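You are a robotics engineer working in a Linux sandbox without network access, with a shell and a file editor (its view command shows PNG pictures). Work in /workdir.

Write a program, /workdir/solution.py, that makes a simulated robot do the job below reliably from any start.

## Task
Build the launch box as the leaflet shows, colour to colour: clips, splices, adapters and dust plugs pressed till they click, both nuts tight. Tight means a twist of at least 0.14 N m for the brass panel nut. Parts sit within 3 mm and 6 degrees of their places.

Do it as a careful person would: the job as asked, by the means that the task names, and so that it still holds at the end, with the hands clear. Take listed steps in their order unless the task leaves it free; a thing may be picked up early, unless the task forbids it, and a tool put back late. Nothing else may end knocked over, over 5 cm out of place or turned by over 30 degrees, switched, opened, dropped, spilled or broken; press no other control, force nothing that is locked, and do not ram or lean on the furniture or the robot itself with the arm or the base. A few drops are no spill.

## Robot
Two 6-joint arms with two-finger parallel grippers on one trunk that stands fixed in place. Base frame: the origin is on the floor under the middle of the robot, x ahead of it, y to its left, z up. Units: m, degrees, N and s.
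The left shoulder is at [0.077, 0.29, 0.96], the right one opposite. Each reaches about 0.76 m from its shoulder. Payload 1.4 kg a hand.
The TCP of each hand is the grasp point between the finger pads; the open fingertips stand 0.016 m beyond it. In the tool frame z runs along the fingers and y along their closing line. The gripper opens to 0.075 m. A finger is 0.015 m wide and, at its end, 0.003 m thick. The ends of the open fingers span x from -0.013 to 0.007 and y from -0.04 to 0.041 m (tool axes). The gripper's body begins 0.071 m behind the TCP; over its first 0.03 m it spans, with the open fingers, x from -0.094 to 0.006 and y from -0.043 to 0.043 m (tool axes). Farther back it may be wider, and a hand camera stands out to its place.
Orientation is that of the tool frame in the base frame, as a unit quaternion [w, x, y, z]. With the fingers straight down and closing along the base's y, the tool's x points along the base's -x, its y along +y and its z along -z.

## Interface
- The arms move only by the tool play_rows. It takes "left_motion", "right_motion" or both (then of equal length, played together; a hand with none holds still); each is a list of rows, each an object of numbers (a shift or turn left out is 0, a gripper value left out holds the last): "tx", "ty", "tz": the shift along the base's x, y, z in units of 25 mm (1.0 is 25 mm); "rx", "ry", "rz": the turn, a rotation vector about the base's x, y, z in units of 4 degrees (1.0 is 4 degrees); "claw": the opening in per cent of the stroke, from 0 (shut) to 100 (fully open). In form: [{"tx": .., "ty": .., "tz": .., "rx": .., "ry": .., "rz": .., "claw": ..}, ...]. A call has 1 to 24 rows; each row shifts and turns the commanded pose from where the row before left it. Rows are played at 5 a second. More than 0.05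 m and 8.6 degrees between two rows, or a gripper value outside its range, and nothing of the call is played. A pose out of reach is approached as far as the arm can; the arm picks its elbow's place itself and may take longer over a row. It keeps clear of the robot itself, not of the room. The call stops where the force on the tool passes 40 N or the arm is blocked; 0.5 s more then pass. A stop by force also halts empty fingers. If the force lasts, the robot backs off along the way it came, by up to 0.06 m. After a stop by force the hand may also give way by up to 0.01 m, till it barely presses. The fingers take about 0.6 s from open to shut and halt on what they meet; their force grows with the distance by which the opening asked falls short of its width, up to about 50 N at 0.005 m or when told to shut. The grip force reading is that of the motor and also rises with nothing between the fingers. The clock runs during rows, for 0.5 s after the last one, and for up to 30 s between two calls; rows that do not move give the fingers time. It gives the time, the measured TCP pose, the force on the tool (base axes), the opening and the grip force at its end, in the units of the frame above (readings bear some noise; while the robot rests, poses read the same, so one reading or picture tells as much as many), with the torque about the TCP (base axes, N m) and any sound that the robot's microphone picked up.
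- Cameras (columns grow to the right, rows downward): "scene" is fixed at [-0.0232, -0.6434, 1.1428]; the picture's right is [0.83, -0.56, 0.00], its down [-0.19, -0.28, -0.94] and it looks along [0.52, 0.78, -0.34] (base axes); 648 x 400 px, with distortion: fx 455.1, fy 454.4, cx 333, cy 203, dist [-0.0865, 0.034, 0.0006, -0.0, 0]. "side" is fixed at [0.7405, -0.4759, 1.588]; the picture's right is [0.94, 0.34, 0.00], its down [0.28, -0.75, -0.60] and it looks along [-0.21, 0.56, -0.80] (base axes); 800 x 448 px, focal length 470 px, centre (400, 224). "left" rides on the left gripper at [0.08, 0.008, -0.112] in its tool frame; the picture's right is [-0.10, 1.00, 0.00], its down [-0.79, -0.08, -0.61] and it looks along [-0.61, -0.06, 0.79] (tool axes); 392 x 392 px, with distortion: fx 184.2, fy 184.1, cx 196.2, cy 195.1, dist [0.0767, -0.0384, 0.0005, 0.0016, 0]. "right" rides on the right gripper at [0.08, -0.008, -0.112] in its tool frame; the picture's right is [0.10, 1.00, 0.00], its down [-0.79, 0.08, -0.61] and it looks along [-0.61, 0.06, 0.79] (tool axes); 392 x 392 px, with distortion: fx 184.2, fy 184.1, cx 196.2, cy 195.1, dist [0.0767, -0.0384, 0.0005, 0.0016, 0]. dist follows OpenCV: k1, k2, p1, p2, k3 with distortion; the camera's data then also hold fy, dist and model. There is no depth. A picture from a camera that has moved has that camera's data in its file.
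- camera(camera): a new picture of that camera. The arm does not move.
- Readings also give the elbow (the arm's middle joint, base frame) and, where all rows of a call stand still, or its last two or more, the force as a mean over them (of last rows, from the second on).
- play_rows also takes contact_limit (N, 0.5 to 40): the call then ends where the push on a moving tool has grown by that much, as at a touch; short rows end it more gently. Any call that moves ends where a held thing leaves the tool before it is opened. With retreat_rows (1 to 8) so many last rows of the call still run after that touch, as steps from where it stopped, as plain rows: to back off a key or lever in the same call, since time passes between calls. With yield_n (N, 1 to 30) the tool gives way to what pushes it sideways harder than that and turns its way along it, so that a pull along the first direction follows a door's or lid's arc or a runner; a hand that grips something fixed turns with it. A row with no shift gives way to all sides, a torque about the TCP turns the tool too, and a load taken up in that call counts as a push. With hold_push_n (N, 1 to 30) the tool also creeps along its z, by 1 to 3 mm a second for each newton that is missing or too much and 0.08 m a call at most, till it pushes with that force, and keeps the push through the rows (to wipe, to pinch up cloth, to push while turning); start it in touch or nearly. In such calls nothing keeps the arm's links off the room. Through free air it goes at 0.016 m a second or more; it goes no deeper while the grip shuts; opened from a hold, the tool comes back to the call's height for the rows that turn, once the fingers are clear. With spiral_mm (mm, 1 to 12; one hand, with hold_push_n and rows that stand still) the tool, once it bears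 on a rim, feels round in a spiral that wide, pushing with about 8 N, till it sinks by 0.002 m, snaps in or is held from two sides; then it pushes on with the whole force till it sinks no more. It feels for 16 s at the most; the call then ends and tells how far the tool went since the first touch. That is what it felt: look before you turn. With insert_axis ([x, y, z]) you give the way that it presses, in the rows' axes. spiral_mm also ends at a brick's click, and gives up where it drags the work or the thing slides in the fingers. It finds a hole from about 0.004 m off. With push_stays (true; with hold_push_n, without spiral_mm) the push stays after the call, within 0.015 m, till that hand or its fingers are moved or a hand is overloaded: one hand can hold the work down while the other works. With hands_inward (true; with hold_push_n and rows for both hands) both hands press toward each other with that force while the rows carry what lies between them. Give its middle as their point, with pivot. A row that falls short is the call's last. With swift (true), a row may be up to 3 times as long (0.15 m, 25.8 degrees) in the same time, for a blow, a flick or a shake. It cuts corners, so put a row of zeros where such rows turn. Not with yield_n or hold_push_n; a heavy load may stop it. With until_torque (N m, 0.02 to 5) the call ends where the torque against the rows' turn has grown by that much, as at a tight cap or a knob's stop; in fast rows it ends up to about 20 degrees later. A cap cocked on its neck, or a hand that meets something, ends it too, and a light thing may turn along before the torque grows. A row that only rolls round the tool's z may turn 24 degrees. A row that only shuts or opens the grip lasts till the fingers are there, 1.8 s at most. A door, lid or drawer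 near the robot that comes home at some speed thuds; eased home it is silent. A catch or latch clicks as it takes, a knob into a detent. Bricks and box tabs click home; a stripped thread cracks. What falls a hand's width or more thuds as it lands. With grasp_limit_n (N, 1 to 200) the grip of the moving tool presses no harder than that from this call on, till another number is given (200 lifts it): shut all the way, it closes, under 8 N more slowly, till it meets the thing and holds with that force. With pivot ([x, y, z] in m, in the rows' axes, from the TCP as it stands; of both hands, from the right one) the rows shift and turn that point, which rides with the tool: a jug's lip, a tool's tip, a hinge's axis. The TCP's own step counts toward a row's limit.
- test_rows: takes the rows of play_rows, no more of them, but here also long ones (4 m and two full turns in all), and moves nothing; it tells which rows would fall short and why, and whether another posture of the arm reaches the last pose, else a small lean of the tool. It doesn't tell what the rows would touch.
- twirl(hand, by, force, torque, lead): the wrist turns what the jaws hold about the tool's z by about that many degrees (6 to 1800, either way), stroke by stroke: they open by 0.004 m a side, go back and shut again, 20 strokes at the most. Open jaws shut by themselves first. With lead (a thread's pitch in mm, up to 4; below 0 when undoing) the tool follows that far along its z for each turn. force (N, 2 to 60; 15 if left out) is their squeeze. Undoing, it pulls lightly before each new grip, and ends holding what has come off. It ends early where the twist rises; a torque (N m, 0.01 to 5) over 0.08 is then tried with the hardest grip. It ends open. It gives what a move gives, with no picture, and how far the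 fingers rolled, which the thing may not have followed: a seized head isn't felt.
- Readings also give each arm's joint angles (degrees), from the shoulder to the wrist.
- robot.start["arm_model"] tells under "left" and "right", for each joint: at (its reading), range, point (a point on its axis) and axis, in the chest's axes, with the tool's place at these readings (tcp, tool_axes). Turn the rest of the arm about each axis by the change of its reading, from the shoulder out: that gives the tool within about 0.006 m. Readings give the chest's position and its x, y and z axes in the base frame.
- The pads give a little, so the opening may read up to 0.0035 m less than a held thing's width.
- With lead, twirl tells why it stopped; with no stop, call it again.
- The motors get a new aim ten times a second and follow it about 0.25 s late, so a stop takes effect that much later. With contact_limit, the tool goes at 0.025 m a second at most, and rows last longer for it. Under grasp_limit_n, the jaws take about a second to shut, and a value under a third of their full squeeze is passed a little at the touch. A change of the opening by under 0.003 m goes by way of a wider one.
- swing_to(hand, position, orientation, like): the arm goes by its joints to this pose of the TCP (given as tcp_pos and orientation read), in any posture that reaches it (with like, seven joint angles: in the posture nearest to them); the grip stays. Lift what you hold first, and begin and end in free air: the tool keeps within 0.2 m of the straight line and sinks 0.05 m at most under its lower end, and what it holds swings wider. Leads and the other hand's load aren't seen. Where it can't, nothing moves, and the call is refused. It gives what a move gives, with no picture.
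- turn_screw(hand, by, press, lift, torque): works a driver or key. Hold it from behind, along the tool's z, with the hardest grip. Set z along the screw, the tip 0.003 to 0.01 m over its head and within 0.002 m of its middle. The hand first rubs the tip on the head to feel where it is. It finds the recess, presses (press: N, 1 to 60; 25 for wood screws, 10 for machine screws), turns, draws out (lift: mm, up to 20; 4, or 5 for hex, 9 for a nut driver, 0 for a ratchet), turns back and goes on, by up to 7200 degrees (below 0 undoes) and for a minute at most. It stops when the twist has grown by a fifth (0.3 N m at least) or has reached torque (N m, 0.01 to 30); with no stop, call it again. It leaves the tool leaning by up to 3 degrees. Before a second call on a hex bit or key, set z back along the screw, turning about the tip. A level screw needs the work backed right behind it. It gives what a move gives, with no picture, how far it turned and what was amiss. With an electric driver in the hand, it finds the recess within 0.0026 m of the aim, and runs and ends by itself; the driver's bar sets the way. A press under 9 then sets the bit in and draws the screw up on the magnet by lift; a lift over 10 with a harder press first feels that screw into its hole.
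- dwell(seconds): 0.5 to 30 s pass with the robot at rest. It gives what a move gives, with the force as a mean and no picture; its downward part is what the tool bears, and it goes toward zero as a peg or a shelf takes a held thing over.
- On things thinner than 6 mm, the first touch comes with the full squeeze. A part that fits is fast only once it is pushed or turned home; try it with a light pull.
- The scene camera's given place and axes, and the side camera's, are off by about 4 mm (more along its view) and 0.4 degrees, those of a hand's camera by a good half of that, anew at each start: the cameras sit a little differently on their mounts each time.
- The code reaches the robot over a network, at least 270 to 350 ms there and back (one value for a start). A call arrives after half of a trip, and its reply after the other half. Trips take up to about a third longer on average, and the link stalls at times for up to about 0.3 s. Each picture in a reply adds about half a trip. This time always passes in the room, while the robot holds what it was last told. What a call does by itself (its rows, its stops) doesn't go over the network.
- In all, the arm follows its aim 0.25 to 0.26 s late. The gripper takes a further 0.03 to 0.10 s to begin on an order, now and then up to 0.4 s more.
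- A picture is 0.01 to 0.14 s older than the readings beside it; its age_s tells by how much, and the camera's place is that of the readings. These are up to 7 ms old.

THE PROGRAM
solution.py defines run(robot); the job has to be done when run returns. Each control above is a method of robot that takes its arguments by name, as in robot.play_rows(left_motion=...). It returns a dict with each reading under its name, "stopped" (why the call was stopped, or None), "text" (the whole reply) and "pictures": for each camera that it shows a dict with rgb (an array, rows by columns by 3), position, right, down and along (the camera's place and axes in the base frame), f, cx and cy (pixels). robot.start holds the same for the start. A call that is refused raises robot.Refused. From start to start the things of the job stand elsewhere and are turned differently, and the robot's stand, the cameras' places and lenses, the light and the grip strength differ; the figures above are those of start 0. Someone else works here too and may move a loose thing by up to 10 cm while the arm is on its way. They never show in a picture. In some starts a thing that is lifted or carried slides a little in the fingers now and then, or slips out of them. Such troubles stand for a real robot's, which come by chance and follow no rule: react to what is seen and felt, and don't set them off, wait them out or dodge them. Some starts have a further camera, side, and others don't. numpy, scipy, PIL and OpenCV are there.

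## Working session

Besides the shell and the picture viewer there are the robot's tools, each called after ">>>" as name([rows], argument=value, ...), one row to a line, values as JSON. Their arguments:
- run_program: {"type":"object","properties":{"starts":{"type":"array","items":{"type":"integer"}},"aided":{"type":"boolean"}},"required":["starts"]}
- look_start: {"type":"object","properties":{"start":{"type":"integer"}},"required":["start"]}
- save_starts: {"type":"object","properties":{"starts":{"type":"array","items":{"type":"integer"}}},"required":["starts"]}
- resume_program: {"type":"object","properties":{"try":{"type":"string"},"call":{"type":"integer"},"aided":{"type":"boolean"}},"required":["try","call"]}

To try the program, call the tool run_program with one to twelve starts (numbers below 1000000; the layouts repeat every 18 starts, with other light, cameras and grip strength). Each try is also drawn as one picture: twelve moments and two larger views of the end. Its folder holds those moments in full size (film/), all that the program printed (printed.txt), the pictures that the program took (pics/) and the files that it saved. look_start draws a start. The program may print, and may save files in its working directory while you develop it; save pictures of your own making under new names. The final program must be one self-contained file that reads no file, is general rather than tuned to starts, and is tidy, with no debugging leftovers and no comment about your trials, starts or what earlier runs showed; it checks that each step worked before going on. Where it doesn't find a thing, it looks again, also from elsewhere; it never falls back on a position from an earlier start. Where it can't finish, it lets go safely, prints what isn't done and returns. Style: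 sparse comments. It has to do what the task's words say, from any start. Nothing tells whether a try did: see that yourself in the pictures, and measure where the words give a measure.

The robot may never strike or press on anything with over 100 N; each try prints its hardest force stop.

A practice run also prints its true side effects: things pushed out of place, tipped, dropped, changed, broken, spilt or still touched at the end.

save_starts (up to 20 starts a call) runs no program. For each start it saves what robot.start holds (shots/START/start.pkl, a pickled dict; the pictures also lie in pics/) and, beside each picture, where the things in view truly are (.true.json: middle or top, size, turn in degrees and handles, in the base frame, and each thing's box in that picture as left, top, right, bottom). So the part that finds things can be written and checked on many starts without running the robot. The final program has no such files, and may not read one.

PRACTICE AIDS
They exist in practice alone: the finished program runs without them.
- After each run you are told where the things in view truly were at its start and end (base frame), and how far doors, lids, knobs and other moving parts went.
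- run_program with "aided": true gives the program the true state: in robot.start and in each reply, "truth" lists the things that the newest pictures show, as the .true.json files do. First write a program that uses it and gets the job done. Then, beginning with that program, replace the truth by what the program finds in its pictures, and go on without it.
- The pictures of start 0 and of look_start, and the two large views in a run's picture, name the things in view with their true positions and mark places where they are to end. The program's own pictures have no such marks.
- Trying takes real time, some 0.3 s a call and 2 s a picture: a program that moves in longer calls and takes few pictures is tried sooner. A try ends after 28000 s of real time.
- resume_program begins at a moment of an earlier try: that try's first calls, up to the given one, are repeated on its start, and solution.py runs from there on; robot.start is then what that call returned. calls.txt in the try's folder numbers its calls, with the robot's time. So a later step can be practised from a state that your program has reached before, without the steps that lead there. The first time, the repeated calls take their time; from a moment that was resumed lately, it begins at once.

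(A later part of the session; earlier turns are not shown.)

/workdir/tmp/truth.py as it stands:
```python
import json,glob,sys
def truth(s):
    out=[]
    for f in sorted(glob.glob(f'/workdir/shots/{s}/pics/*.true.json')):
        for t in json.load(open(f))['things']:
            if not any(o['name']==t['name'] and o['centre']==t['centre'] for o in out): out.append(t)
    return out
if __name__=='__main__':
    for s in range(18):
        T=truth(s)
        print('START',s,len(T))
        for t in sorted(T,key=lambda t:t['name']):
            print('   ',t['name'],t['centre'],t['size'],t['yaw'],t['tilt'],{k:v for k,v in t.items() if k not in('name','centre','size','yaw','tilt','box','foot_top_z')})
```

>>> run_program(starts=[2,3,5,8,12,15], aided=true)

```text
start 2: the program ran to its end; ended at 525 s after 331 calls; force stops 0; side effects: none; picture: runs/025_start2/film.png
truly, at the start (base frame, m): launch case middle [0.551, 0.071, 0.769], turned 2.0 degrees; yellow launch spool middle [0.404, 0.229, 0.753], turned 57.0 degrees; orange launch spool middle [0.39, 0.122, 0.753], turned 104.0 degrees; port panel middle [0.535, 0.314, 0.754], turned -94.0 degrees; hub clip middle [0.395, 0.039, 0.746], turned -119.0 degrees; hub clip middle [0.325, 0.111, 0.746], turned -178.0 degrees; mechanical splice middle [0.429, -0.042, 0.743], turned -83.0 degrees; mechanical splice middle [0.535, -0.051, 0.743], turned -159.0 degrees; brass panel nut middle [0.615, -0.097, 0.749], turned 140.0 degrees; brass panel nut middle [0.407, -0.187, 0.749], turned -49.0 degrees; blue panel adapter middle [0.392, -0.319, 0.753], turned 72.0 degrees; blue dust plug middle [0.637, -0.216, 0.75], turned -139.0 degrees; green panel adapter middle [0.505, -0.396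, 0.753], turned 102.0 degrees; green dust plug middle [0.428, -0.139, 0.75], turned 100.0 degrees; beige panel adapter middle [0.365, -0.244, 0.753], turned 136.0 degrees; beige dust plug middle [0.395, -0.366, 0.75], turned 57.0 degrees
truly, at the end (base frame, m): launch case middle [0.415, 0.518, 0.769], turned -59.0 degrees; yellow launch spool middle [0.411, 0.569, 0.757], turned -144.0 degrees; orange launch spool middle [0.405, 0.127, 0.753], turned 6.0 degrees; port panel middle [0.535, 0.314, 0.754], turned -94.0 degrees; hub clip middle [0.395, 0.039, 0.746], turned -119.0 degrees; hub clip middle [0.325, 0.111, 0.746], turned -178.0 degrees; mechanical splice middle [0.429, -0.042, 0.743], turned -83.0 degrees; mechanical splice middle [0.535, -0.051, 0.743], turned -159.0 degrees; brass panel nut middle [0.615, -0.097, 0.749], turned 140.0 degrees; brass panel nut middle [0.407, -0.187, 0.749], turned -49.0 degrees; blue panel adapter middle [0.392, -0.319, 0.753], turned 72.0 degrees; blue dust plug middle [0.637, -0.216, 0.75], turned -139.0 degrees; green panel adapter middle [0.505, -0.396, 0.753], turned 102.0 degrees; green dust plug middle [0.428, -0.139, 0.75], turned 100.0 degrees; beige panel adapter middle [0.365, -0.244, 0.753], turned 136.0 degrees; beige dust plug middle [0.395, -0.366, 0.75], turned 57.0 degrees
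 y-1 t0) G(c6.4 p0 o72)
            -> width 55.0 grip [ 0.23 -0.91 -0.17 -0.16  0.16  0.04]
  323 #196  fit orange spool
save failed Can't pickle <class '<run_path>.Job'>: import of module '<run_path>' failed
Trying again: the spool has moved in the fingers.
  333 #201 set_down left 
  351 #213 do orange spool
save failed Can't pickle <class '<run_path>.Job'>: import of module '<run_path>' failed
  351 #213  inspect spool/2(420,160,0.0 y48 t0)
            -> True spool/2(421,159,0.0 y6 t0)
  356 #217  take left spool/2(421,159,0.0 y6 t0) G(c6.4 p0 o72)
            -> width 54.7 grip [ 0.54 -2.    1.12 -0.81 -0.97  0.21]
  371 #230  fit orange spool
save failed Can't pickle <class '<run_path>.Job'>: import of module '<run_path>' failed
Trying again: the spool has moved in the fingers.
  380 #234 set_down left 
  397 #245 do orange spool
save failed Can't pickle <class '<run_path>.Job'>: import of module '<run_path>' failed
  397 #245  inspect spool/2(424,163,0.0 y23 t0)
            -> True spool/2(425,161,0.0 y7 t0)
  402 #249  take left spool/2(425,161,0.0 y7 t0) G(c6.4 p0 o72)
            -> width 54.5 grip [ 0.48  0.5  -0.38 -0.2  -0.71 -0.25]
  414 #259  fit orange spool
save failed Can't pickle <class '<run_path>.Job'>: import of module '<run_path>' failed
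Trying again: the spool has moved in the fingers.
  423 #263 set_down left 
  439 #273 do orange spool
save failed Can't pickle <class '<run_path>.Job'>: import of module '<run_path>' failed
  439 #273  inspect spool/2(417,154,0.0 y60 t0)
            -> True spool/2(417,154,0.0 y5 t0)
  444 #277  take left spool/2(417,154,0.0 y5 t0) G(c6.4 p0 o72)
            -> width 55.0 grip [ 0.55 -1.56  1.67 -0.5  -1.07 -0.52]
  457 #289  fit orange spool
save failed Can't pickle <class '<run_path>.Job'>: import of module '<run_path>' failed
Trying again: the spool has moved in the fingers.
  466 #293 set_down left 
  480 #301 do orange spool
save failed Can't pickle <class '<run_path>.Job'>: import of module '<run_path>' failed
  480 #301  inspect spool/2(414,148,0.0 y70 t0)
            -> True spool/2(415,147,0.0 y4 t0)
  485 #305  take left spool/2(415,147,0.0 y4 t0) G(c6.4 p0 o72)
            -> width 54.7 grip [ 0.39  0.32  0.64 -0.11 -0.79 -0.11]
  500 #317  fit orange spool
save failed Can't pickle <class '<run_path>.Job'>: import of module '<run_path>' failed
Trying again: the spool has moved in the fingers.
  510 #322 set_down left 
  525 #331 do orange spool
ENOUGH
END t 525 calls 331 cpu 20 pics 101

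start 3: the program ran to its end; ended at 512 s after 320 calls; force stops 0; side effects: none; picture: runs/025_start3/film.png
truly, at the start (base frame, m): launch case middle [0.561, 0.094, 0.769], turned -8.0 degrees; yellow launch spool middle [0.335, 0.336, 0.753], turned 124.0 degrees; orange launch spool middle [0.425, 0.232, 0.753], turned 128.0 degrees; port panel middle [0.578, 0.399, 0.754], turned -66.0 degrees; hub clip middle [0.585, -0.029, 0.746], turned 170.0 degrees; hub clip middle [0.343, 0.261, 0.746], turned 174.0 degrees; mechanical splice middle [0.56, -0.343, 0.743], turned 131.0 degrees; mechanical splice middle [0.626, -0.041, 0.743], turned 123.0 degrees; brass panel nut middle [0.393, 0.094, 0.749], turned -73.0 degrees; brass panel nut middle [0.404, -0.323, 0.749], turned 6.0 degrees; blue panel adapter middle [0.406, -0.225, 0.753], turned -90.0 degrees; blue dust plug middle [0.354, -0.186, 0.75], turned -177.0 degrees; green panel adapter middle [0.337, -0.125, 0.753], turned 77.0 degrees; green dust plug middle [0.437, -0.01, 0.75], turned 157.0 degrees; beige panel adapter middle [0.572, -0.12, 0.753], turned 78.0 degrees; beige dust plug middle [0.684, -0.201, 0.75], turned 123.0 degrees
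truly, at the end (base frame, m): launch case middle [0.386, 0.505, 0.769], turned 93.0 degrees; yellow launch spool middle [0.365, 0.458, 0.757], turned -25.0 degrees; orange launch spool middle [0.455, 0.322, 0.753], turned 139.0 degrees; port panel middle [0.578, 0.399, 0.754], turned -66.0 degrees; hub clip middle [0.585, -0.029, 0.746], turned 170.0 degrees; hub clip middle [0.343, 0.261, 0.746], turned 174.0 degrees; mechanical splice middle [0.56, -0.343, 0.743], turned 131.0 degrees; mechanical splice middle [0.626, -0.041, 0.743], turned 123.0 degrees; brass panel nut middle [0.393, 0.094, 0.749], turned -73.0 degrees; brass panel nut middle [0.404, -0.323, 0.749], turned 6.0 degrees; blue panel adapter middle [0.406, -0.225, 0.753], turned -90.0 degrees; blue dust plug middle [0.354, -0.186, 0.75], turned -177.0 degrees; green panel adapter middle [0.337, -0.125, 0.753], turned 77.0 degrees; green dust plug middle [0.437, -0.01, 0.75], turned 157.0 degrees; beige panel adapter middle [0.572, -0.12, 0.753], turned 78.0 degrees; beige dust plug middle [0.684, -0.201, 0.75], turned 123.0 degrees
4.1 p0 o72)
            -> width 54.5 grip [-2.08 -0.34  0.67 -0.17  0.72 -0.28]
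  313 #193  fit orange spool
save failed Can't pickle <class '<run_path>.Job'>: import of module '<run_path>' failed
Trying again: the spool has moved in the fingers.
  321 #197 set_down left 
  337 #206 do orange spool
save failed Can't pickle <class '<run_path>.Job'>: import of module '<run_path>' failed
  337 #206  inspect spool/2(427,181,0.0 y-25 t0)
            -> True spool/2(428,181,0.0 y-7 t0)
  342 #210  take left spool/2(428,181,0.0 y-7 t0) G(c4.5 p0 o72)
            -> width 54.9 grip [ 1.22  0.53 -0.09 -0.4  -1.21  0.08]
  357 #221  fit orange spool
save failed Can't pickle <class '<run_path>.Job'>: import of module '<run_path>' failed
Trying again: the spool has moved in the fingers.
  366 #225 set_down left 
  382 #236 do orange spool
save failed Can't pickle <class '<run_path>.Job'>: import of module '<run_path>' failed
  382 #236  inspect spool/2(448,299,0.0 y-78 t0)
            -> True spool/2(450,299,0.0 y-7 t0)
  387 #240  take left spool/2(450,299,0.0 y-7 t0) G(c4.0 p0 o72)
            -> width 54.7 grip [-0.29 -1.21 -0.86  0.01 -0.74 -0.04]
  400 #249  fit orange spool
save failed Can't pickle <class '<run_path>.Job'>: import of module '<run_path>' failed
Trying again: the spool has moved in the fingers.
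  407 #253 set_down left 
  422 #261 do orange spool
save failed Can't pickle <class '<run_path>.Job'>: import of module '<run_path>' failed
  422 #261  inspect spool/2(434,187,0.0 y-110 t0)
            -> True spool/2(435,187,0.0 y-6 t0)
  427 #265  take left spool/2(435,187,0.0 y-6 t0) G(c4.3 p0 o72)
            -> width 54.7 grip [-0.38 -0.94  0.01 -0.13  0.12 -0.28]
  440 #274  fit orange spool
save failed Can't pickle <class '<run_path>.Job'>: import of module '<run_path>' failed
Trying again: the spool has moved in the fingers.
  449 #278 set_down left 
  465 #288 do orange spool
save failed Can't pickle <class '<run_path>.Job'>: import of module '<run_path>' failed
  465 #288  inspect spool/2(441,219,0.0 y-84 t0)
            -> True spool/2(442,218,0.0 y-1 t0)
  470 #292  take left spool/2(442,218,0.0 y-1 t0) G(c4.6 p0 o72)
            -> width 54.7 grip [ 2.27  1.88 -0.02 -0.28 -1.48  0.99]
  486 #304  fit orange spool
save failed Can't pickle <class '<run_path>.Job'>: import of module '<run_path>' failed
Trying again: the spool has moved in the fingers.
  494 #308 set_down left 
  512 #320 do orange spool
ENOUGH
END t 512 calls 320 cpu 19 pics 99

start 5: the program ran to its end; ended at 731 s after 386 calls; force stops 0; side effects: none; picture: runs/025_start5/film.png
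truly, at the start (base frame, m): launch case middle [0.546, 0.114, 0.769], turned -89.0 degrees; yellow launch spool middle [0.397, 0.496, 0.753], turned -15.0 degrees; orange launch spool middle [0.396, 0.193, 0.753], turned -174.0 degrees; port panel middle [0.577, 0.442, 0.754], turned -139.0 degrees; hub clip middle [0.368, -0.023, 0.746], turned 45.0 degrees; hub clip middle [0.406, 0.267, 0.746], turned -17.0 degrees; mechanical splice middle [0.492, -0.155, 0.743], turned -85.0 degrees; mechanical splice middle [0.654, 0.294, 0.743], turned -112.0 degrees; brass panel nut middle [0.396, -0.272, 0.749], turned 100.0 degrees; brass panel nut middle [0.657, -0.241, 0.749], turned -27.0 degrees; blue panel adapter middle [0.656, -0.041, 0.753], turned 132.0 degrees; blue dust plug middle [0.443, -0.198, 0.75], turned -178.0 degrees; green panel adapter middle [0.469, -0.044, 0.753], turned 18.0 degrees; green dust plug middle [0.392, -0.064, 0.75], turned 75.0 degrees; beige panel adapter middle [0.462, -0.086, 0.753], turned 160.0 degrees; beige dust plug middle [0.642, -0.14, 0.75], turned 150.0 degrees
truly, at the end (base frame, m): launch case middle [0.546, 0.114, 0.769], turned -89.0 degrees; yellow launch spool middle [0.397, 0.496, 0.753], turned -15.0 degrees; orange launch spool middle [0.396, 0.193, 0.753], turned -174.0 degrees; port panel middle [0.577, 0.442, 0.754], turned -139.0 degrees; hub clip middle [0.368, -0.023, 0.746], turned 45.0 degrees; hub clip middle [0.406, 0.267, 0.746], turned -17.0 degrees; mechanical splice middle [0.492, -0.155, 0.743], turned -85.0 degrees; mechanical splice middle [0.654, 0.294, 0.743], turned -112.0 degrees; brass panel nut middle [0.396, -0.272, 0.749], turned 100.0 degrees; brass panel nut middle [0.657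, -0.241, 0.749], turned -27.0 degrees; blue panel adapter middle [0.656, -0.041, 0.753], turned 132.0 degrees; blue dust plug middle [0.443, -0.198, 0.75], turned -178.0 degrees; green panel adapter middle [0.469, -0.044, 0.753], turned 18.0 degrees; green dust plug middle [0.392, -0.064, 0.75], turned 75.0 degrees; beige panel adapter middle [0.462, -0.086, 0.753], turned 160.0 degrees; beige dust plug middle [0.642, -0.14, 0.75], turned 150.0 degrees
ne(435,222,0.0 y76 t0) case/None(552,121,0.0 y-88 t0)
  646 #341    inspect clip/1(411,274,0.0 y2 t0)
              -> True clip/1(411,273,0.0 y3 t0)
  654 #345    shift clip/1(411,273,0.0 y3 t0)
save failed Can't pickle <class '<run_path>.Job'>: import of module '<run_path>' failed
Trying again: no way to move the clip.
  660 #348 bring_case 
  660 #348  locate case/None(552,121,0.0 y-88 t0)
  662 #350  shift case/None(553,123,0.0 y-88 t0)
  662 #350   clear place/None(436,227,0.0 y82 t0) case/None(553,123,0.0 y-88 t0)
  662 #350    inspect clip/1(411,273,0.0 y3 t0)
              -> True clip/1(411,274,0.0 y2 t0)
  671 #354    shift clip/1(411,274,0.0 y2 t0)
save failed Can't pickle <class '<run_path>.Job'>: import of module '<run_path>' failed
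Trying again: no way to move the clip.
  676 #357 bring_case 
  676 #357  locate case/None(553,123,0.0 y-88 t0)
  679 #359  shift case/None(553,122,0.0 y-88 t0)
  679 #359   clear place/None(432,235,0.0 y81 t0) case/None(553,122,0.0 y-88 t0)
  679 #359    inspect clip/1(411,274,0.0 y2 t0)
              -> True clip/1(411,274,0.0 y2 t0)
  688 #363    shift clip/1(411,274,0.0 y2 t0)
save failed Can't pickle <class '<run_path>.Job'>: import of module '<run_path>' failed
Trying again: no way to move the clip.
  693 #366 bring_case 
  693 #366  locate case/None(553,122,0.0 y-88 t0)
  696 #368  shift case/None(553,122,0.0 y-88 t0)
  696 #368   clear place/None(453,220,0.0 y-103 t0) case/None(553,122,0.0 y-88 t0)
  696 #368    inspect clip/1(411,274,0.0 y2 t0)
              -> True clip/1(411,273,0.0 y2 t0)
  704 #372    shift clip/1(411,273,0.0 y2 t0)
save failed Can't pickle <class '<run_path>.Job'>: import of module '<run_path>' failed
Trying again: no way to move the clip.
  709 #375 bring_case 
  709 #375  locate case/None(553,122,0.0 y-88 t0)
  712 #377  shift case/None(552,120,0.0 y-88 t0)
  712 #377   clear place/None(436,237,0.0 y82 t0) case/None(552,120,0.0 y-88 t0)
  712 #377    inspect clip/1(411,273,0.0 y2 t0)
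              -> True clip/1(411,273,0.0 y2 t0)
  720 #381    shift clip/1(411,273,0.0 y2 t0)
save failed Can't pickle <class '<run_path>.Job'>: import of module '<run_path>' failed
Giving up: no way to move the clip.
Not done: yellow spool, orange spool, clip on the yellow spool, clip on the orange spool, splice 1, splice 2, panel, nut 1, nut 2, blue adapter, green adapter, beige adapter, teal adapter, blue dust plug, green dust plug, beige dust plug, teal dust plug
END t 731 calls 386 cpu 50 pics 173

start 8: the program ran to its end; ended at 514 s after 318 calls; force stops 0; side effects: none; picture: runs/025_start8/film.png
truly, at the start (base frame, m): launch case middle [0.539, 0.146, 0.769], turned 172.0 degrees; yellow launch spool middle [0.422, 0.287, 0.753], turned -55.0 degrees; orange launch spool middle [0.342, 0.411, 0.753], turned 0.0 degrees; port panel middle [0.51, 0.422, 0.754], turned -178.0 degrees; hub clip middle [0.336, -0.033, 0.746], turned -28.0 degrees; hub clip middle [0.456, -0.004, 0.746], turned 0.0 degrees; mechanical splice middle [0.344, 0.132, 0.743], turned 33.0 degrees; mechanical splice middle [0.448, -0.265, 0.743], turned -165.0 degrees; brass panel nut middle [0.358, -0.103, 0.749], turned 173.0 degrees; brass panel nut middle [0.596, -0.162, 0.749], turned -102.0 degrees; blue panel adapter middle [0.38, 0.214, 0.753], turned -138.0 degrees; blue dust plug middle [0.381, -0.034, 0.75], turned 67.0 degrees; green panel adapter middle [0.566, 0.009, 0.753], turned -170.0 degrees; green dust plug middle [0.298, -0.094, 0.75], turned -167.0 degrees; beige panel adapter middle [0.634, -0.094, 0.753], turned 116.0 degrees; beige dust plug middle [0.493, 0.005, 0.75], turned 69.0 degrees
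truly, at the end (base frame, m): launch case middle [0.479, 0.213, 0.769], turned -99.0 degrees; yellow launch spool middle [0.364, 0.549, 0.753], turned -9.0 degrees; orange launch spool middle [0.342, 0.411, 0.753], turned 0.0 degrees; port panel middle [0.51, 0.422, 0.754], turned -178.0 degrees; hub clip middle [0.336, -0.033, 0.746], turned -28.0 degrees; hub clip middle [0.456, -0.004, 0.746], turned 0.0 degrees; mechanical splice middle [0.344, 0.132, 0.743], turned 33.0 degrees; mechanical splice middle [0.448, -0.265, 0.743], turned -165.0 degrees; brass panel nut middle [0.358, -0.103, 0.749], turned 173.0 degrees; brass panel nut middle [0.596, -0.162, 0.749], turned -102.0 degrees; blue panel adapter middle [0.38, 0.214, 0.753], turned -138.0 degrees; blue dust plug middle [0.381, -0.034, 0.75], turned 67.0 degrees; green panel adapter middle [0.566, 0.009, 0.753], turned -170.0 degrees; green dust plug middle [0.298, -0.094, 0.75], turned -167.0 degrees; beige panel adapter middle [0.634, -0.094, 0.753], turned 116.0 degrees; beige dust plug middle [0.493, 0.005, 0.75], turned 69.0 degrees
6.5 p0 o72)
            -> width 54.6 grip [-0.39  0.3  -0.49 -0.08 -0.05 -0.69]
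  311 #182  fit yellow spool
save failed Can't pickle <class '<run_path>.Job'>: import of module '<run_path>' failed
Trying again: the spool has moved in the fingers.
  320 #186 set_down left 
  335 #196 do yellow spool
save failed Can't pickle <class '<run_path>.Job'>: import of module '<run_path>' failed
  335 #196  inspect spool/3(363,555,0.0 y-21 t0)
            -> True spool/3(361,557,0.0 y-4 t0)
  341 #200  take left spool/3(361,557,0.0 y-4 t0) G(c6.5 p0 o72)
            -> width 55.0 grip [-0.51 -0.23 -0.53 -0.22  0.42 -0.36]
  356 #213  fit yellow spool
save failed Can't pickle <class '<run_path>.Job'>: import of module '<run_path>' failed
Trying again: the spool has moved in the fingers.
  365 #217 set_down left 
  381 #228 do yellow spool
save failed Can't pickle <class '<run_path>.Job'>: import of module '<run_path>' failed
  381 #228  inspect spool/3(360,551,0.0 y-98 t0)
            -> True spool/3(362,552,0.0 y-4 t0)
  386 #232  take left spool/3(362,552,0.0 y-4 t0) G(c6.5 p0 o72)
            -> width 55.0 grip [ 0.17 -0.7  -0.66  0.36 -0.95  0.86]
  400 #243  fit yellow spool
save failed Can't pickle <class '<run_path>.Job'>: import of module '<run_path>' failed
Trying again: the spool has moved in the fingers.
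  409 #247 set_down left 
  425 #257 do yellow spool
save failed Can't pickle <class '<run_path>.Job'>: import of module '<run_path>' failed
  425 #257  inspect spool/3(374,556,0.0 y-91 t0)
            -> True spool/3(376,557,0.0 y-1 t0)
  430 #261  take left spool/3(376,557,0.0 y-1 t0) G(c6.5 p0 o72)
            -> width 54.6 grip [-1.14  1.19 -0.34  0.    0.22  0.96]
  444 #273  fit yellow spool
save failed Can't pickle <class '<run_path>.Job'>: import of module '<run_path>' failed
Trying again: the spool has moved in the fingers.
  453 #277 set_down left 
  470 #289 do yellow spool
save failed Can't pickle <class '<run_path>.Job'>: import of module '<run_path>' failed
  470 #289  inspect spool/3(367,544,0.0 y-100 t0)
            -> True spool/3(369,544,0.0 y-5 t0)
  475 #293  take left spool/3(369,544,0.0 y-5 t0) G(c6.5 p0 o72)
            -> width 54.2 grip [-0.6   0.94 -0.67  0.   -0.07 -0.12]
  488 #303  fit yellow spool
save failed Can't pickle <class '<run_path>.Job'>: import of module '<run_path>' failed
Trying again: the spool has moved in the fingers.
  497 #307 set_down left 
  514 #318 do yellow spool
ENOUGH
END t 514 calls 318 cpu 21 pics 99

start 12: the program ran to its end; ended at 484 s after 313 calls; force stops 0; side effects: none; picture: runs/025_start12/film.png
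truly, at the start (base frame, m): launch case middle [0.543, -0.053, 0.769], turned -88.0 degrees; yellow launch spool middle [0.466, 0.258, 0.753], turned 67.0 degrees; orange launch spool middle [0.424, 0.153, 0.753], turned 1.0 degrees; port panel middle [0.631, 0.211, 0.754], turned -93.0 degrees; hub clip middle [0.434, -0.196, 0.746], turned 129.0 degrees; hub clip middle [0.656, -0.102, 0.746], turned -20.0 degrees; mechanical splice middle [0.413, -0.03, 0.743], turned -43.0 degrees; mechanical splice middle [0.638, -0.221, 0.743], turned -17.0 degrees; brass panel nut middle [0.526, -0.423, 0.749], turned -49.0 degrees; brass panel nut middle [0.39, -0.401, 0.749], turned -115.0 degrees; blue panel adapter middle [0.392, -0.314, 0.753], turned 48.0 degrees; blue dust plug middle [0.558, -0.21, 0.757], turned -172.0 degrees; green panel adapter middle [0.626, -0.295, 0.753], turned 11.0 degrees; green dust plug middle [0.448, -0.388, 0.75], turned -169.0 degrees; beige panel adapter middle [0.456, -0.271, 0.753], turned 38.0 degrees; beige dust plug middle [0.441, -0.329, 0.75], turned -41.0 degrees
truly, at the end (base frame, m): launch case middle [0.449, 0.409, 0.769], turned -71.0 degrees; yellow launch spool middle [0.457, 0.46, 0.757], turned 167.0 degrees; orange launch spool middle [0.422, 0.18, 0.753], turned -114.0 degrees; port panel middle [0.631, 0.211, 0.754], turned -93.0 degrees; hub clip middle [0.434, -0.196, 0.746], turned 129.0 degrees; hub clip middle [0.656, -0.102, 0.746], turned -20.0 degrees; mechanical splice middle [0.413, -0.03, 0.743], turned -43.0 degrees; mechanical splice middle [0.638, -0.221, 0.743], turned -17.0 degrees; brass panel nut middle [0.526, -0.423, 0.749], turned -49.0 degrees; brass panel nut middle [0.39, -0.401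, 0.749], turned -115.0 degrees; blue panel adapter middle [0.392, -0.314, 0.753], turned 48.0 degrees; blue dust plug middle [0.558, -0.21, 0.757], turned -172.0 degrees; green panel adapter middle [0.626, -0.295, 0.753], turned 11.0 degrees; green dust plug middle [0.448, -0.388, 0.75], turned -169.0 degrees; beige panel adapter middle [0.456, -0.271, 0.753], turned 38.0 degrees; beige dust plug middle [0.441, -0.329, 0.75], turned -41.0 degrees
_path>' failed
Trying again: the spool has moved in the fingers.
  320 #198 set_down left 
  334 #208 do orange spool
save failed Can't pickle <class '<run_path>.Job'>: import of module '<run_path>' failed
  334 #208  inspect spool/2(431,193,0.0 y-50 t0)
            -> True spool/2(432,192,0.0 y-7 t0)
  339 #212  take left spool/2(432,192,0.0 y-7 t0) G(c5.5 p0 o72)
            -> width 54.9 grip [ 0.5  -1.48  0.3  -0.62 -1.17 -0.2 ]
  352 #222  fit orange spool
save failed Can't pickle <class '<run_path>.Job'>: import of module '<run_path>' failed
Trying again: the spool has moved in the fingers.
  359 #226 set_down left 
  372 #235 do orange spool
save failed Can't pickle <class '<run_path>.Job'>: import of module '<run_path>' failed
  372 #235  inspect spool/2(432,187,0.0 y64 t0)
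            -> True spool/2(434,187,0.0 y1 t0)
  377 #239  take left spool/2(434,187,0.0 y1 t0) G(c5.9 p0 o72)
            -> width 55.3 grip [ 2.81  1.25  0.76 -0.57 -1.51  0.39]
  393 #252  fit orange spool
save failed Can't pickle <class '<run_path>.Job'>: import of module '<run_path>' failed
Trying again: the spool has moved in the fingers.
  400 #256 set_down left 
  414 #265 do orange spool
save failed Can't pickle <class '<run_path>.Job'>: import of module '<run_path>' failed
  414 #265  inspect spool/2(416,145,0.0 y-110 t0)
            -> True spool/2(416,143,0.0 y4 t0)
  419 #269  take left spool/2(416,143,0.0 y4 t0) G(c5.9 p0 o72)
            -> width 54.9 grip [-0.32 -0.81  0.05 -0.28 -0.81 -0.2 ]
  432 #279  fit orange spool
save failed Can't pickle <class '<run_path>.Job'>: import of module '<run_path>' failed
Trying again: the spool has moved in the fingers.
  443 #284 set_down left 
  457 #294 do orange spool
save failed Can't pickle <class '<run_path>.Job'>: import of module '<run_path>' failed
  457 #294  inspect spool/2(413,132,0.0 y-60 t0)
            -> True spool/2(414,131,0.0 y4 t0)
  462 #298  take left spool/2(414,131,0.0 y4 t0) G(c5.5 p0 o72)
            -> width 54.6 grip [-0.24 -0.51  1.25  0.11 -0.36 -0.22]
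  475 #307  fit orange spool
  ! 308 play_rows stopped in row 11 (left hand): the held thing left the tool; the commanded pose is now the measured one []
save failed Can't pickle <class '<run_path>.Job'>: import of module '<run_path>' failed
Trying again: the left arm stopped: stopped in row 11 (left hand): the held thing left the tool; the commanded pose is now the measured one.
  484 #313 do orange spool
ENOUGH
END t 484 calls 313 cpu 17 pics 93

start 15: the program ran to its end; ended at 440 s after 225 calls; force stops 0; side effects: none; picture: runs/025_start15/film.png
truly, at the start (base frame, m): launch case middle [0.505, 0.21, 0.769], turned -90.0 degrees; yellow launch spool middle [0.364, 0.502, 0.753], turned 94.0 degrees; orange launch spool middle [0.427, 0.421, 0.753], turned -104.0 degrees; port panel middle [0.583, 0.519, 0.754], turned 86.0 degrees; hub clip middle [0.612, 0.353, 0.746], turned 66.0 degrees; hub clip middle [0.628, 0.209, 0.746], turned 122.0 degrees; mechanical splice middle [0.319, 0.253, 0.743], turned -99.0 degrees; mechanical splice middle [0.402, 0.301, 0.743], turned 118.0 degrees; brass panel nut middle [0.663, -0.111, 0.749], turned 24.0 degrees; brass panel nut middle [0.611, 0.102, 0.749], turned -66.0 degrees; blue panel adapter middle [0.394, -0.157, 0.753], turned -127.0 degrees; blue dust plug middle [0.618, 0.295, 0.75], turned 28.0 degrees; green panel adapter middle [0.37, 0.232, 0.753], turned -18.0 degrees; green dust plug middle [0.372, -0.055, 0.75], turned 126.0 degrees; beige panel adapter middle [0.5, -0.031, 0.759], turned 1.0 degrees; beige dust plug middle [0.567, 0.368, 0.75], turned -141.0 degrees
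truly, at the end (base frame, m): launch case middle [0.505, 0.21, 0.769], turned -90.0 degrees; yellow launch spool middle [0.364, 0.502, 0.753], turned 94.0 degrees; orange launch spool middle [0.427, 0.421, 0.753], turned -104.0 degrees; port panel middle [0.583, 0.519, 0.754], turned 86.0 degrees; hub clip middle [0.612, 0.353, 0.746], turned 66.0 degrees; hub clip middle [0.628, 0.209, 0.746], turned 122.0 degrees; mechanical splice middle [0.319, 0.253, 0.743], turned -99.0 degrees; mechanical splice middle [0.402, 0.301, 0.743], turned 118.0 degrees; brass panel nut middle [0.663, -0.111, 0.749], turned 24.0 degrees; brass panel nut middle [0.611, 0.102, 0.749], turned -66.0 degrees; blue panel adapter middle [0.394, -0.157, 0.753], turned -127.0 degrees; blue dust plug middle [0.618, 0.295, 0.75], turned 28.0 degrees; green panel adapter middle [0.37, 0.232, 0.753], turned -18.0 degrees; green dust plug middle [0.372, -0.055, 0.75], turned 126.0 degrees; beige panel adapter middle [0.5, -0.031, 0.759], turned 1.0 degrees; beige dust plug middle [0.567, 0.368, 0.75], turned -141.0 degrees
pect splice/7(399,301,0.0 y118 t0)
              -> True splice/7(400,301,0.0 y118 t0)
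  362 #184    shift splice/7(400,301,0.0 y118 t0)
save failed Can't pickle <class '<run_path>.Job'>: import of module '<run_path>' failed
Trying again: no way to move the splice.
  368 #187 bring_case 
  368 #187  locate case/None(502,210,0.0 y-90 t0)
  371 #189  shift case/None(502,210,0.0 y-90 t0)
  371 #189   clear place/None(471,266,0.0 y-78 t0) case/None(502,210,0.0 y-90 t0)
  371 #189    inspect splice/7(400,301,0.0 y118 t0)
              -> True splice/7(400,301,0.0 y118 t0)
  379 #193    shift splice/7(400,301,0.0 y118 t0)
save failed Can't pickle <class '<run_path>.Job'>: import of module '<run_path>' failed
Trying again: no way to move the splice.
  385 #196 bring_case 
  385 #196  locate case/None(502,210,0.0 y-90 t0)
  388 #198  shift case/None(502,210,0.0 y-90 t0)
  388 #198   clear place/None(477,267,0.0 y-80 t0) case/None(502,210,0.0 y-90 t0)
  388 #198    inspect splice/7(400,301,0.0 y118 t0)
              -> True splice/7(400,301,0.0 y118 t0)
  396 #202    shift splice/7(400,301,0.0 y118 t0)
save failed Can't pickle <class '<run_path>.Job'>: import of module '<run_path>' failed
Trying again: no way to move the splice.
  402 #205 bring_case 
  402 #205  locate case/None(502,210,0.0 y-90 t0)
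  404 #207  shift case/None(502,210,0.0 y-90 t0)
  404 #207   clear place/None(465,267,0.0 y-74 t0) case/None(502,210,0.0 y-90 t0)
  404 #207    inspect splice/7(400,301,0.0 y118 t0)
              -> True splice/7(400,301,0.0 y118 t0)
  413 #211    shift splice/7(400,301,0.0 y118 t0)
save failed Can't pickle <class '<run_path>.Job'>: import of module '<run_path>' failed
Trying again: no way to move the splice.
  418 #214 bring_case 
  418 #214  locate case/None(502,210,0.0 y-90 t0)
  421 #216  shift case/None(502,210,0.0 y-90 t0)
  421 #216   clear place/None(471,279,0.0 y-80 t0) case/None(502,210,0.0 y-90 t0)
  421 #216    inspect splice/7(400,301,0.0 y118 t0)
              -> True splice/7(400,301,0.0 y118 t0)
  430 #220    shift splice/7(400,301,0.0 y118 t0)
save failed Can't pickle <class '<run_path>.Job'>: import of module '<run_path>' failed
Giving up: no way to move the splice.
Not done: yellow spool, orange spool, clip on the yellow spool, clip on the orange spool, splice 1, splice 2, panel, nut 1, nut 2, blue adapter, green adapter, beige adapter, teal adapter, blue dust plug, green dust plug, beige dust plug, teal dust plug
END t 440 calls 225 cpu 44 pics 96
```

```bash
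cd /workdir; ls runs/025_start2 | head -30; for s in 2 3 8 12; do echo "== $s"; grep -v -e 'save failed' runs/025_start$s/printed.txt | sed -n '1,/Trying/p' | cut -c1-170 | grep -v -e '-> True' ; done; cat tmp/mont.py
```

```text
calls.txt
film
film.png
log.pkl
pics
printed.txt
solution.py
st_121.pkl
st_152.pkl
st_182.pkl
st_213.pkl
st_245.pkl
st_273.pkl
st_301.pkl
tr_171.pkl
tr_199.pkl
tr_232.pkl
tr_261.pkl
tr_291.pkl
tr_320.pkl
trouble_171.png
trouble_199.png
trouble_232.png
trouble_261.png
trouble_291.png
trouble_320.png
== 2
    0 #0 survey 
  case case/None(553,74,0.0 y2 t0) panel panel/None(537,317,0.0 y-94 t0) 
   clip/1(397,42,0.0 y0 t0) spool/2(391,125,9.5 y0 t0) spool/3(404,232,8.4 y0 t0) splice/7(535,-49,-0.5 y0 t0) splice/7(431,-41,-1.0 y0 t0) clip/1(327,114,0.9 y0 t0) plug
  150 #82 bring_case 
  150 #82  locate case/None(553,74,0.0 y2 t0)
  164 #86  shift case/None(553,74,0.0 y2 t0)
  164 #86   clear place/None(416,518,0.0 y-59 t0) case/None(553,74,0.0 y2 t0)
  164 #86   take left case/None(553,74,0.0 y2 t0) G(c0.6 p20 o19)
             -> width 2.8 grip [ 1.63  0.31  1.44 -0.13 -0.27 -0.13]
  180 #96   set_down left 
  199 #109  locate case/None(416,520,0.0 y-58 t0)
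  215 #121 do yellow spool
  215 #121  inspect spool/3(404,232,8.4 y0 t0)
  221 #125  take left spool/3(406,232,0.0 y-5 t0) G(c6.6 p0 o72)
            -> width 55.0 grip [-1.98  0.37 -0.04  0.05 -0.78  0.32]
  238 #138  fit yellow spool
            weak case 0.66 pic 57
            weak case 0.66 pic 58
         touch 1 aim [0. 0.] at [-0.29  0.05] rot [0.91 0.04 2.85] sunk 6.9 F [-3.1 -4.2  1.2] J6 -105 yaw 26
  257 #152 do orange spool
  257 #152  inspect spool/2(391,125,9.3 y0 t0)
  264 #156  take left spool/2(392,126,0.0 y1 t0) G(c6.4 p0 o72)
            -> width 55.0 grip [ 1.04 -1.97  0.92 -0.78 -1.   -0.35]
  280 #168  fit orange spool
Trying again: the spool has moved in the fingers.
== 3
    0 #0 survey 
  case case/None(556,96,0.0 y-8 t0) panel panel/None(573,402,0.0 y-66 t0) 
   clip/1(336,264,2.3 y0 t0) spool/3(330,338,6.9 y0 t0) clip/1(579,-27,-0.3 y0 t0) splice/7(622,-39,-1.6 y0 t0) spool/2(418,235,9.9 y0 t0) nut/3(387,96,1.9 y0 t0) plug/4(
  141 #76 bring_case 
  141 #76  locate case/None(556,96,0.0 y-8 t0)
  155 #80  shift case/None(557,96,0.0 y-8 t0)
  155 #80   clear place/None(383,507,0.0 y93 t0) case/None(557,96,0.0 y-8 t0)
  155 #80   take left case/None(557,96,0.0 y-8 t0) G(c0.6 p20 o19)
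             -> width 2.7 grip [ 1.68 -0.62  2.82 -0.19 -0.36 -0.06]
  170 #90   set_down left 
  188 #101  locate case/None(380,507,0.0 y94 t0)
  204 #113 do yellow spool
  204 #113  inspect spool/3(329,338,6.9 y0 t0)
  211 #117  take left spool/3(329,337,0.0 y-2 t0) G(c5.0 p0 o72)
            -> width 54.9 grip [-0.25 -0.09  0.67 -0.05  0.3  -0.47]
  224 #127  fit yellow spool
Trying again: the spool has moved in the fingers.
== 8
    0 #0 survey 
  case case/None(534,150,0.0 y173 t0) panel panel/None(502,427,0.0 y-178 t0) 
   spool/2(333,415,7.7 y0 t0) spool/3(412,289,8.0 y0 t0) adapter/3(631,-90,-0.7 y0 t0) plug/3(489,9,-0.7 y0 t0) adapter/4(562,13,0.0 y0 t0) plug/5(547,-24,-0.0 y0 t0) cli
  139 #78 bring_case 
  139 #78  locate case/None(534,150,0.0 y173 t0)
  154 #82  shift case/None(536,150,0.0 y172 t0)
  154 #82   clear place/None(472,216,0.0 y-98 t0) case/None(536,150,0.0 y172 t0)
  154 #82    inspect spool/3(412,289,8.0 y0 t0)
  163 #86    shift spool/3(416,292,0.0 y6 t0)
  163 #86     take left spool/3(416,292,0.0 y6 t0) G(c1.0 p0 o72)
               -> width 54.6 grip [ 0.15  0.65  1.35  0.19  0.06 -0.2 ]
  175 #95     set_down left 
  188 #103   take left case/None(536,150,0.0 y172 t0) G(c0.5 p10 o19)
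             -> width 2.7 grip [-0.13 -0.23  0.58 -0.05  0.08 -0.23]
  201 #113   set_down left 
  216 #123  locate case/None(474,216,0.0 y-99 t0)
  241 #139 do yellow spool
  241 #139  inspect spool/3(358,566,0.0 y87 t0)
  249 #143  take left spool/3(357,567,0.0 y-1 t0) G(c6.5 p0 o72)
            -> width 55.0 grip [-0.53 -0.03  0.53 -0.09  0.49  0.63]
  265 #154  fit yellow spool
Trying again: the spool has moved in the fingers.
== 12
    0 #0 survey 
  case case/None(535,-54,0.0 y-88 t0) panel panel/None(623,212,0.0 y-93 t0) 
   plug/3(540,566,7.0 y0 t0) plug/5(647,-8,-0.4 y0 t0) splice/7(405,-29,-3.1 y0 t0) spool/2(416,156,8.7 y0 t0) plug/3(479,573,29.8 y0 t0) spool/3(457,259,8.3 y0 t0) plug/
  128 #66 bring_case 
  128 #66  locate case/None(535,-54,0.0 y-88 t0)
  132 #68  shift case/None(537,-53,0.0 y-88 t0)
  132 #68   clear place/None(438,412,0.0 y-72 t0) case/None(537,-53,0.0 y-88 t0)
  132 #68   take left case/None(537,-53,0.0 y-88 t0) G(c1.3 p20 o19)
             -> width 2.8 grip [-0.73 -1.11  5.13 -0.21 -0.23  0.18]
  160 #83   set_down left 
  180 #97  locate case/None(438,412,0.0 y-72 t0)
  197 #109 do yellow spool
  197 #109  inspect spool/3(457,260,7.3 y0 t0)
  203 #113  take left spool/3(457,261,0.0 y-2 t0) G(c6.0 p0 o72)
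            -> width 54.6 grip [-0.56  0.83 -0.53  0.21  0.39 -0.27]
  220 #125  fit yellow spool
         touch 1 aim [0. 0.] at [ 0.42 -1.23] rot [-0.56 -0.22 -0.92] sunk -2.6 F [3.  1.3 3.3] J6 3 yaw -89
         touch 2 aim [ 0.   -0.25] at [ 1.33 -2.9 ] rot [-0.86 -0.47 -1.61] sunk -2.7 F [-7.7 -3.   2.8] J6 4 yaw -90
         touch 3 aim [ 0.   -0.25] at [-0.3   1.98] rot [ 0.48 -0.08 -1.09] sunk 6.7 F [-9.5 -4.  -0.4] J6 3 yaw -90
  249 #150 do orange spool
  249 #150  inspect spool/2(416,156,8.7 y0 t0)
  254 #154  take left spool/2(415,154,0.0 y3 t0) G(c5.9 p0 o72)
            -> width 54.9 grip [ 0.29 -0.62  0.29 -0.48 -1.43 -0.65]
  270 #166  fit orange spool
Trying again: the spool has moved in the fingers.
import cv2,numpy as np,sys
def mont(ims,out,cols=3,s=1.0):
    ims=[cv2.imread(i) if isinstance(i,str) else i for i in ims]
    ims=[cv2.resize(i,None,fx=s,fy=s,interpolation=cv2.INTER_CUBIC) for i in ims]
    h=max(i.shape[0] for i in ims); w=max(i.shape[1] for i in ims)
    rows=(len(ims)+cols-1)//cols
    g=np.zeros((rows*h,cols*w,3),np.uint8)
    for k,i in enumerate(ims):
        g[k//cols*h:k//cols*h+i.shape[0],k%cols*w:k%cols*w+i.shape[1]]=i
    cv2.imwrite(out,g)
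if __name__=='__main__':
    mont(sys.argv[4:],sys.argv[1],int(sys.argv[2]),float(sys.argv[3]))
```

```bash
cd /workdir; python3 tmp/mont.py tmp/a.png 2 0.8 runs/025_start2/trouble_171.png runs/025_start2/trouble_199.png $(ls runs/025_start3/trouble*|head -1) $(ls runs/025_start8/trouble*|head -1); cat tmp/replay.py tmp/show.py
```

```text
import sys, pickle, importlib.util, numpy as np, cv2
sys.path.insert(0,'/workdir/tmp')
from truth import truth
import glob
src='\n\n\n'.join(open(f).read() for f in sorted(glob.glob('/workdir/src/[a-h]_*.py')))
open('/tmp/S_replay.py','w').write(src)
spec = importlib.util.spec_from_file_location('S', '/tmp/S_replay.py'); S = importlib.util.module_from_spec(spec); sys.modules['S'] = S; spec.loader.exec_module(S)
from S import *
np.set_printoptions(precision=2, suppress=True, linewidth=200)
class R: pass
def load(run):
    L=pickle.load(open(f'/workdir/runs/{run}/log.pkl','rb')); st=pickle.load(open(f'/workdir/runs/{run}/state.pkl','rb'))
    r=R(); r.start=st['start']; job=Job(r); return job,L,st
def mkview(job,l):
    v=View(l['pic']); v.arm=getattr(job,l['h']); v.q,v.lash,v.width=l['q'],l['lash'],l['width']; v.arm.locate(v); return v
def all_truth(L,s=None):
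    out=[]
    for l in L:
        for t in l.get('truth') or []:
            if not any(o['name']==t['name'] and norm(np.array(o['centre'])-t['centre'])<.01 for o in out): out.append(t)
    return out
def thue(t):
    w=t['name'].split(); return CLASS.get(w[0]) or {'hub':RED,'mechanical':PURPLE}.get(w[0])
import pickle,sys,cv2,numpy as np
sys.path.insert(0,'/workdir/tmp')
from mont import mont
run,tag,cols,s=sys.argv[1],sys.argv[2],int(sys.argv[3]),float(sys.argv[4])
L=pickle.load(open(f'/workdir/runs/{run}/log.pkl','rb'))
C=[(i,l) for i,l in enumerate(L) if l['kind']=='cam' and any(t in l['tag'] for t in tag.split(','))]
if len(sys.argv)>5: C=[C[int(k)] for k in sys.argv[5].split(',')]
crop=[int(v) for v in sys.argv[6].split(',')] if len(sys.argv)>6 else [0,0,392,300]
ims=[]
for i,l in C:
    im=cv2.resize(np.ascontiguousarray(l['pic']['rgb'][crop[1]:crop[3],crop[0]:crop[2],::-1]),None,fx=s,fy=s,interpolation=cv2.INTER_CUBIC)
    cv2.putText(im,f"{i} {l['tag']}",(3,14),0,.5,(255,255,255),1); ims.append(im)
mont(ims,'/workdir/tmp/a.png',cols)
```

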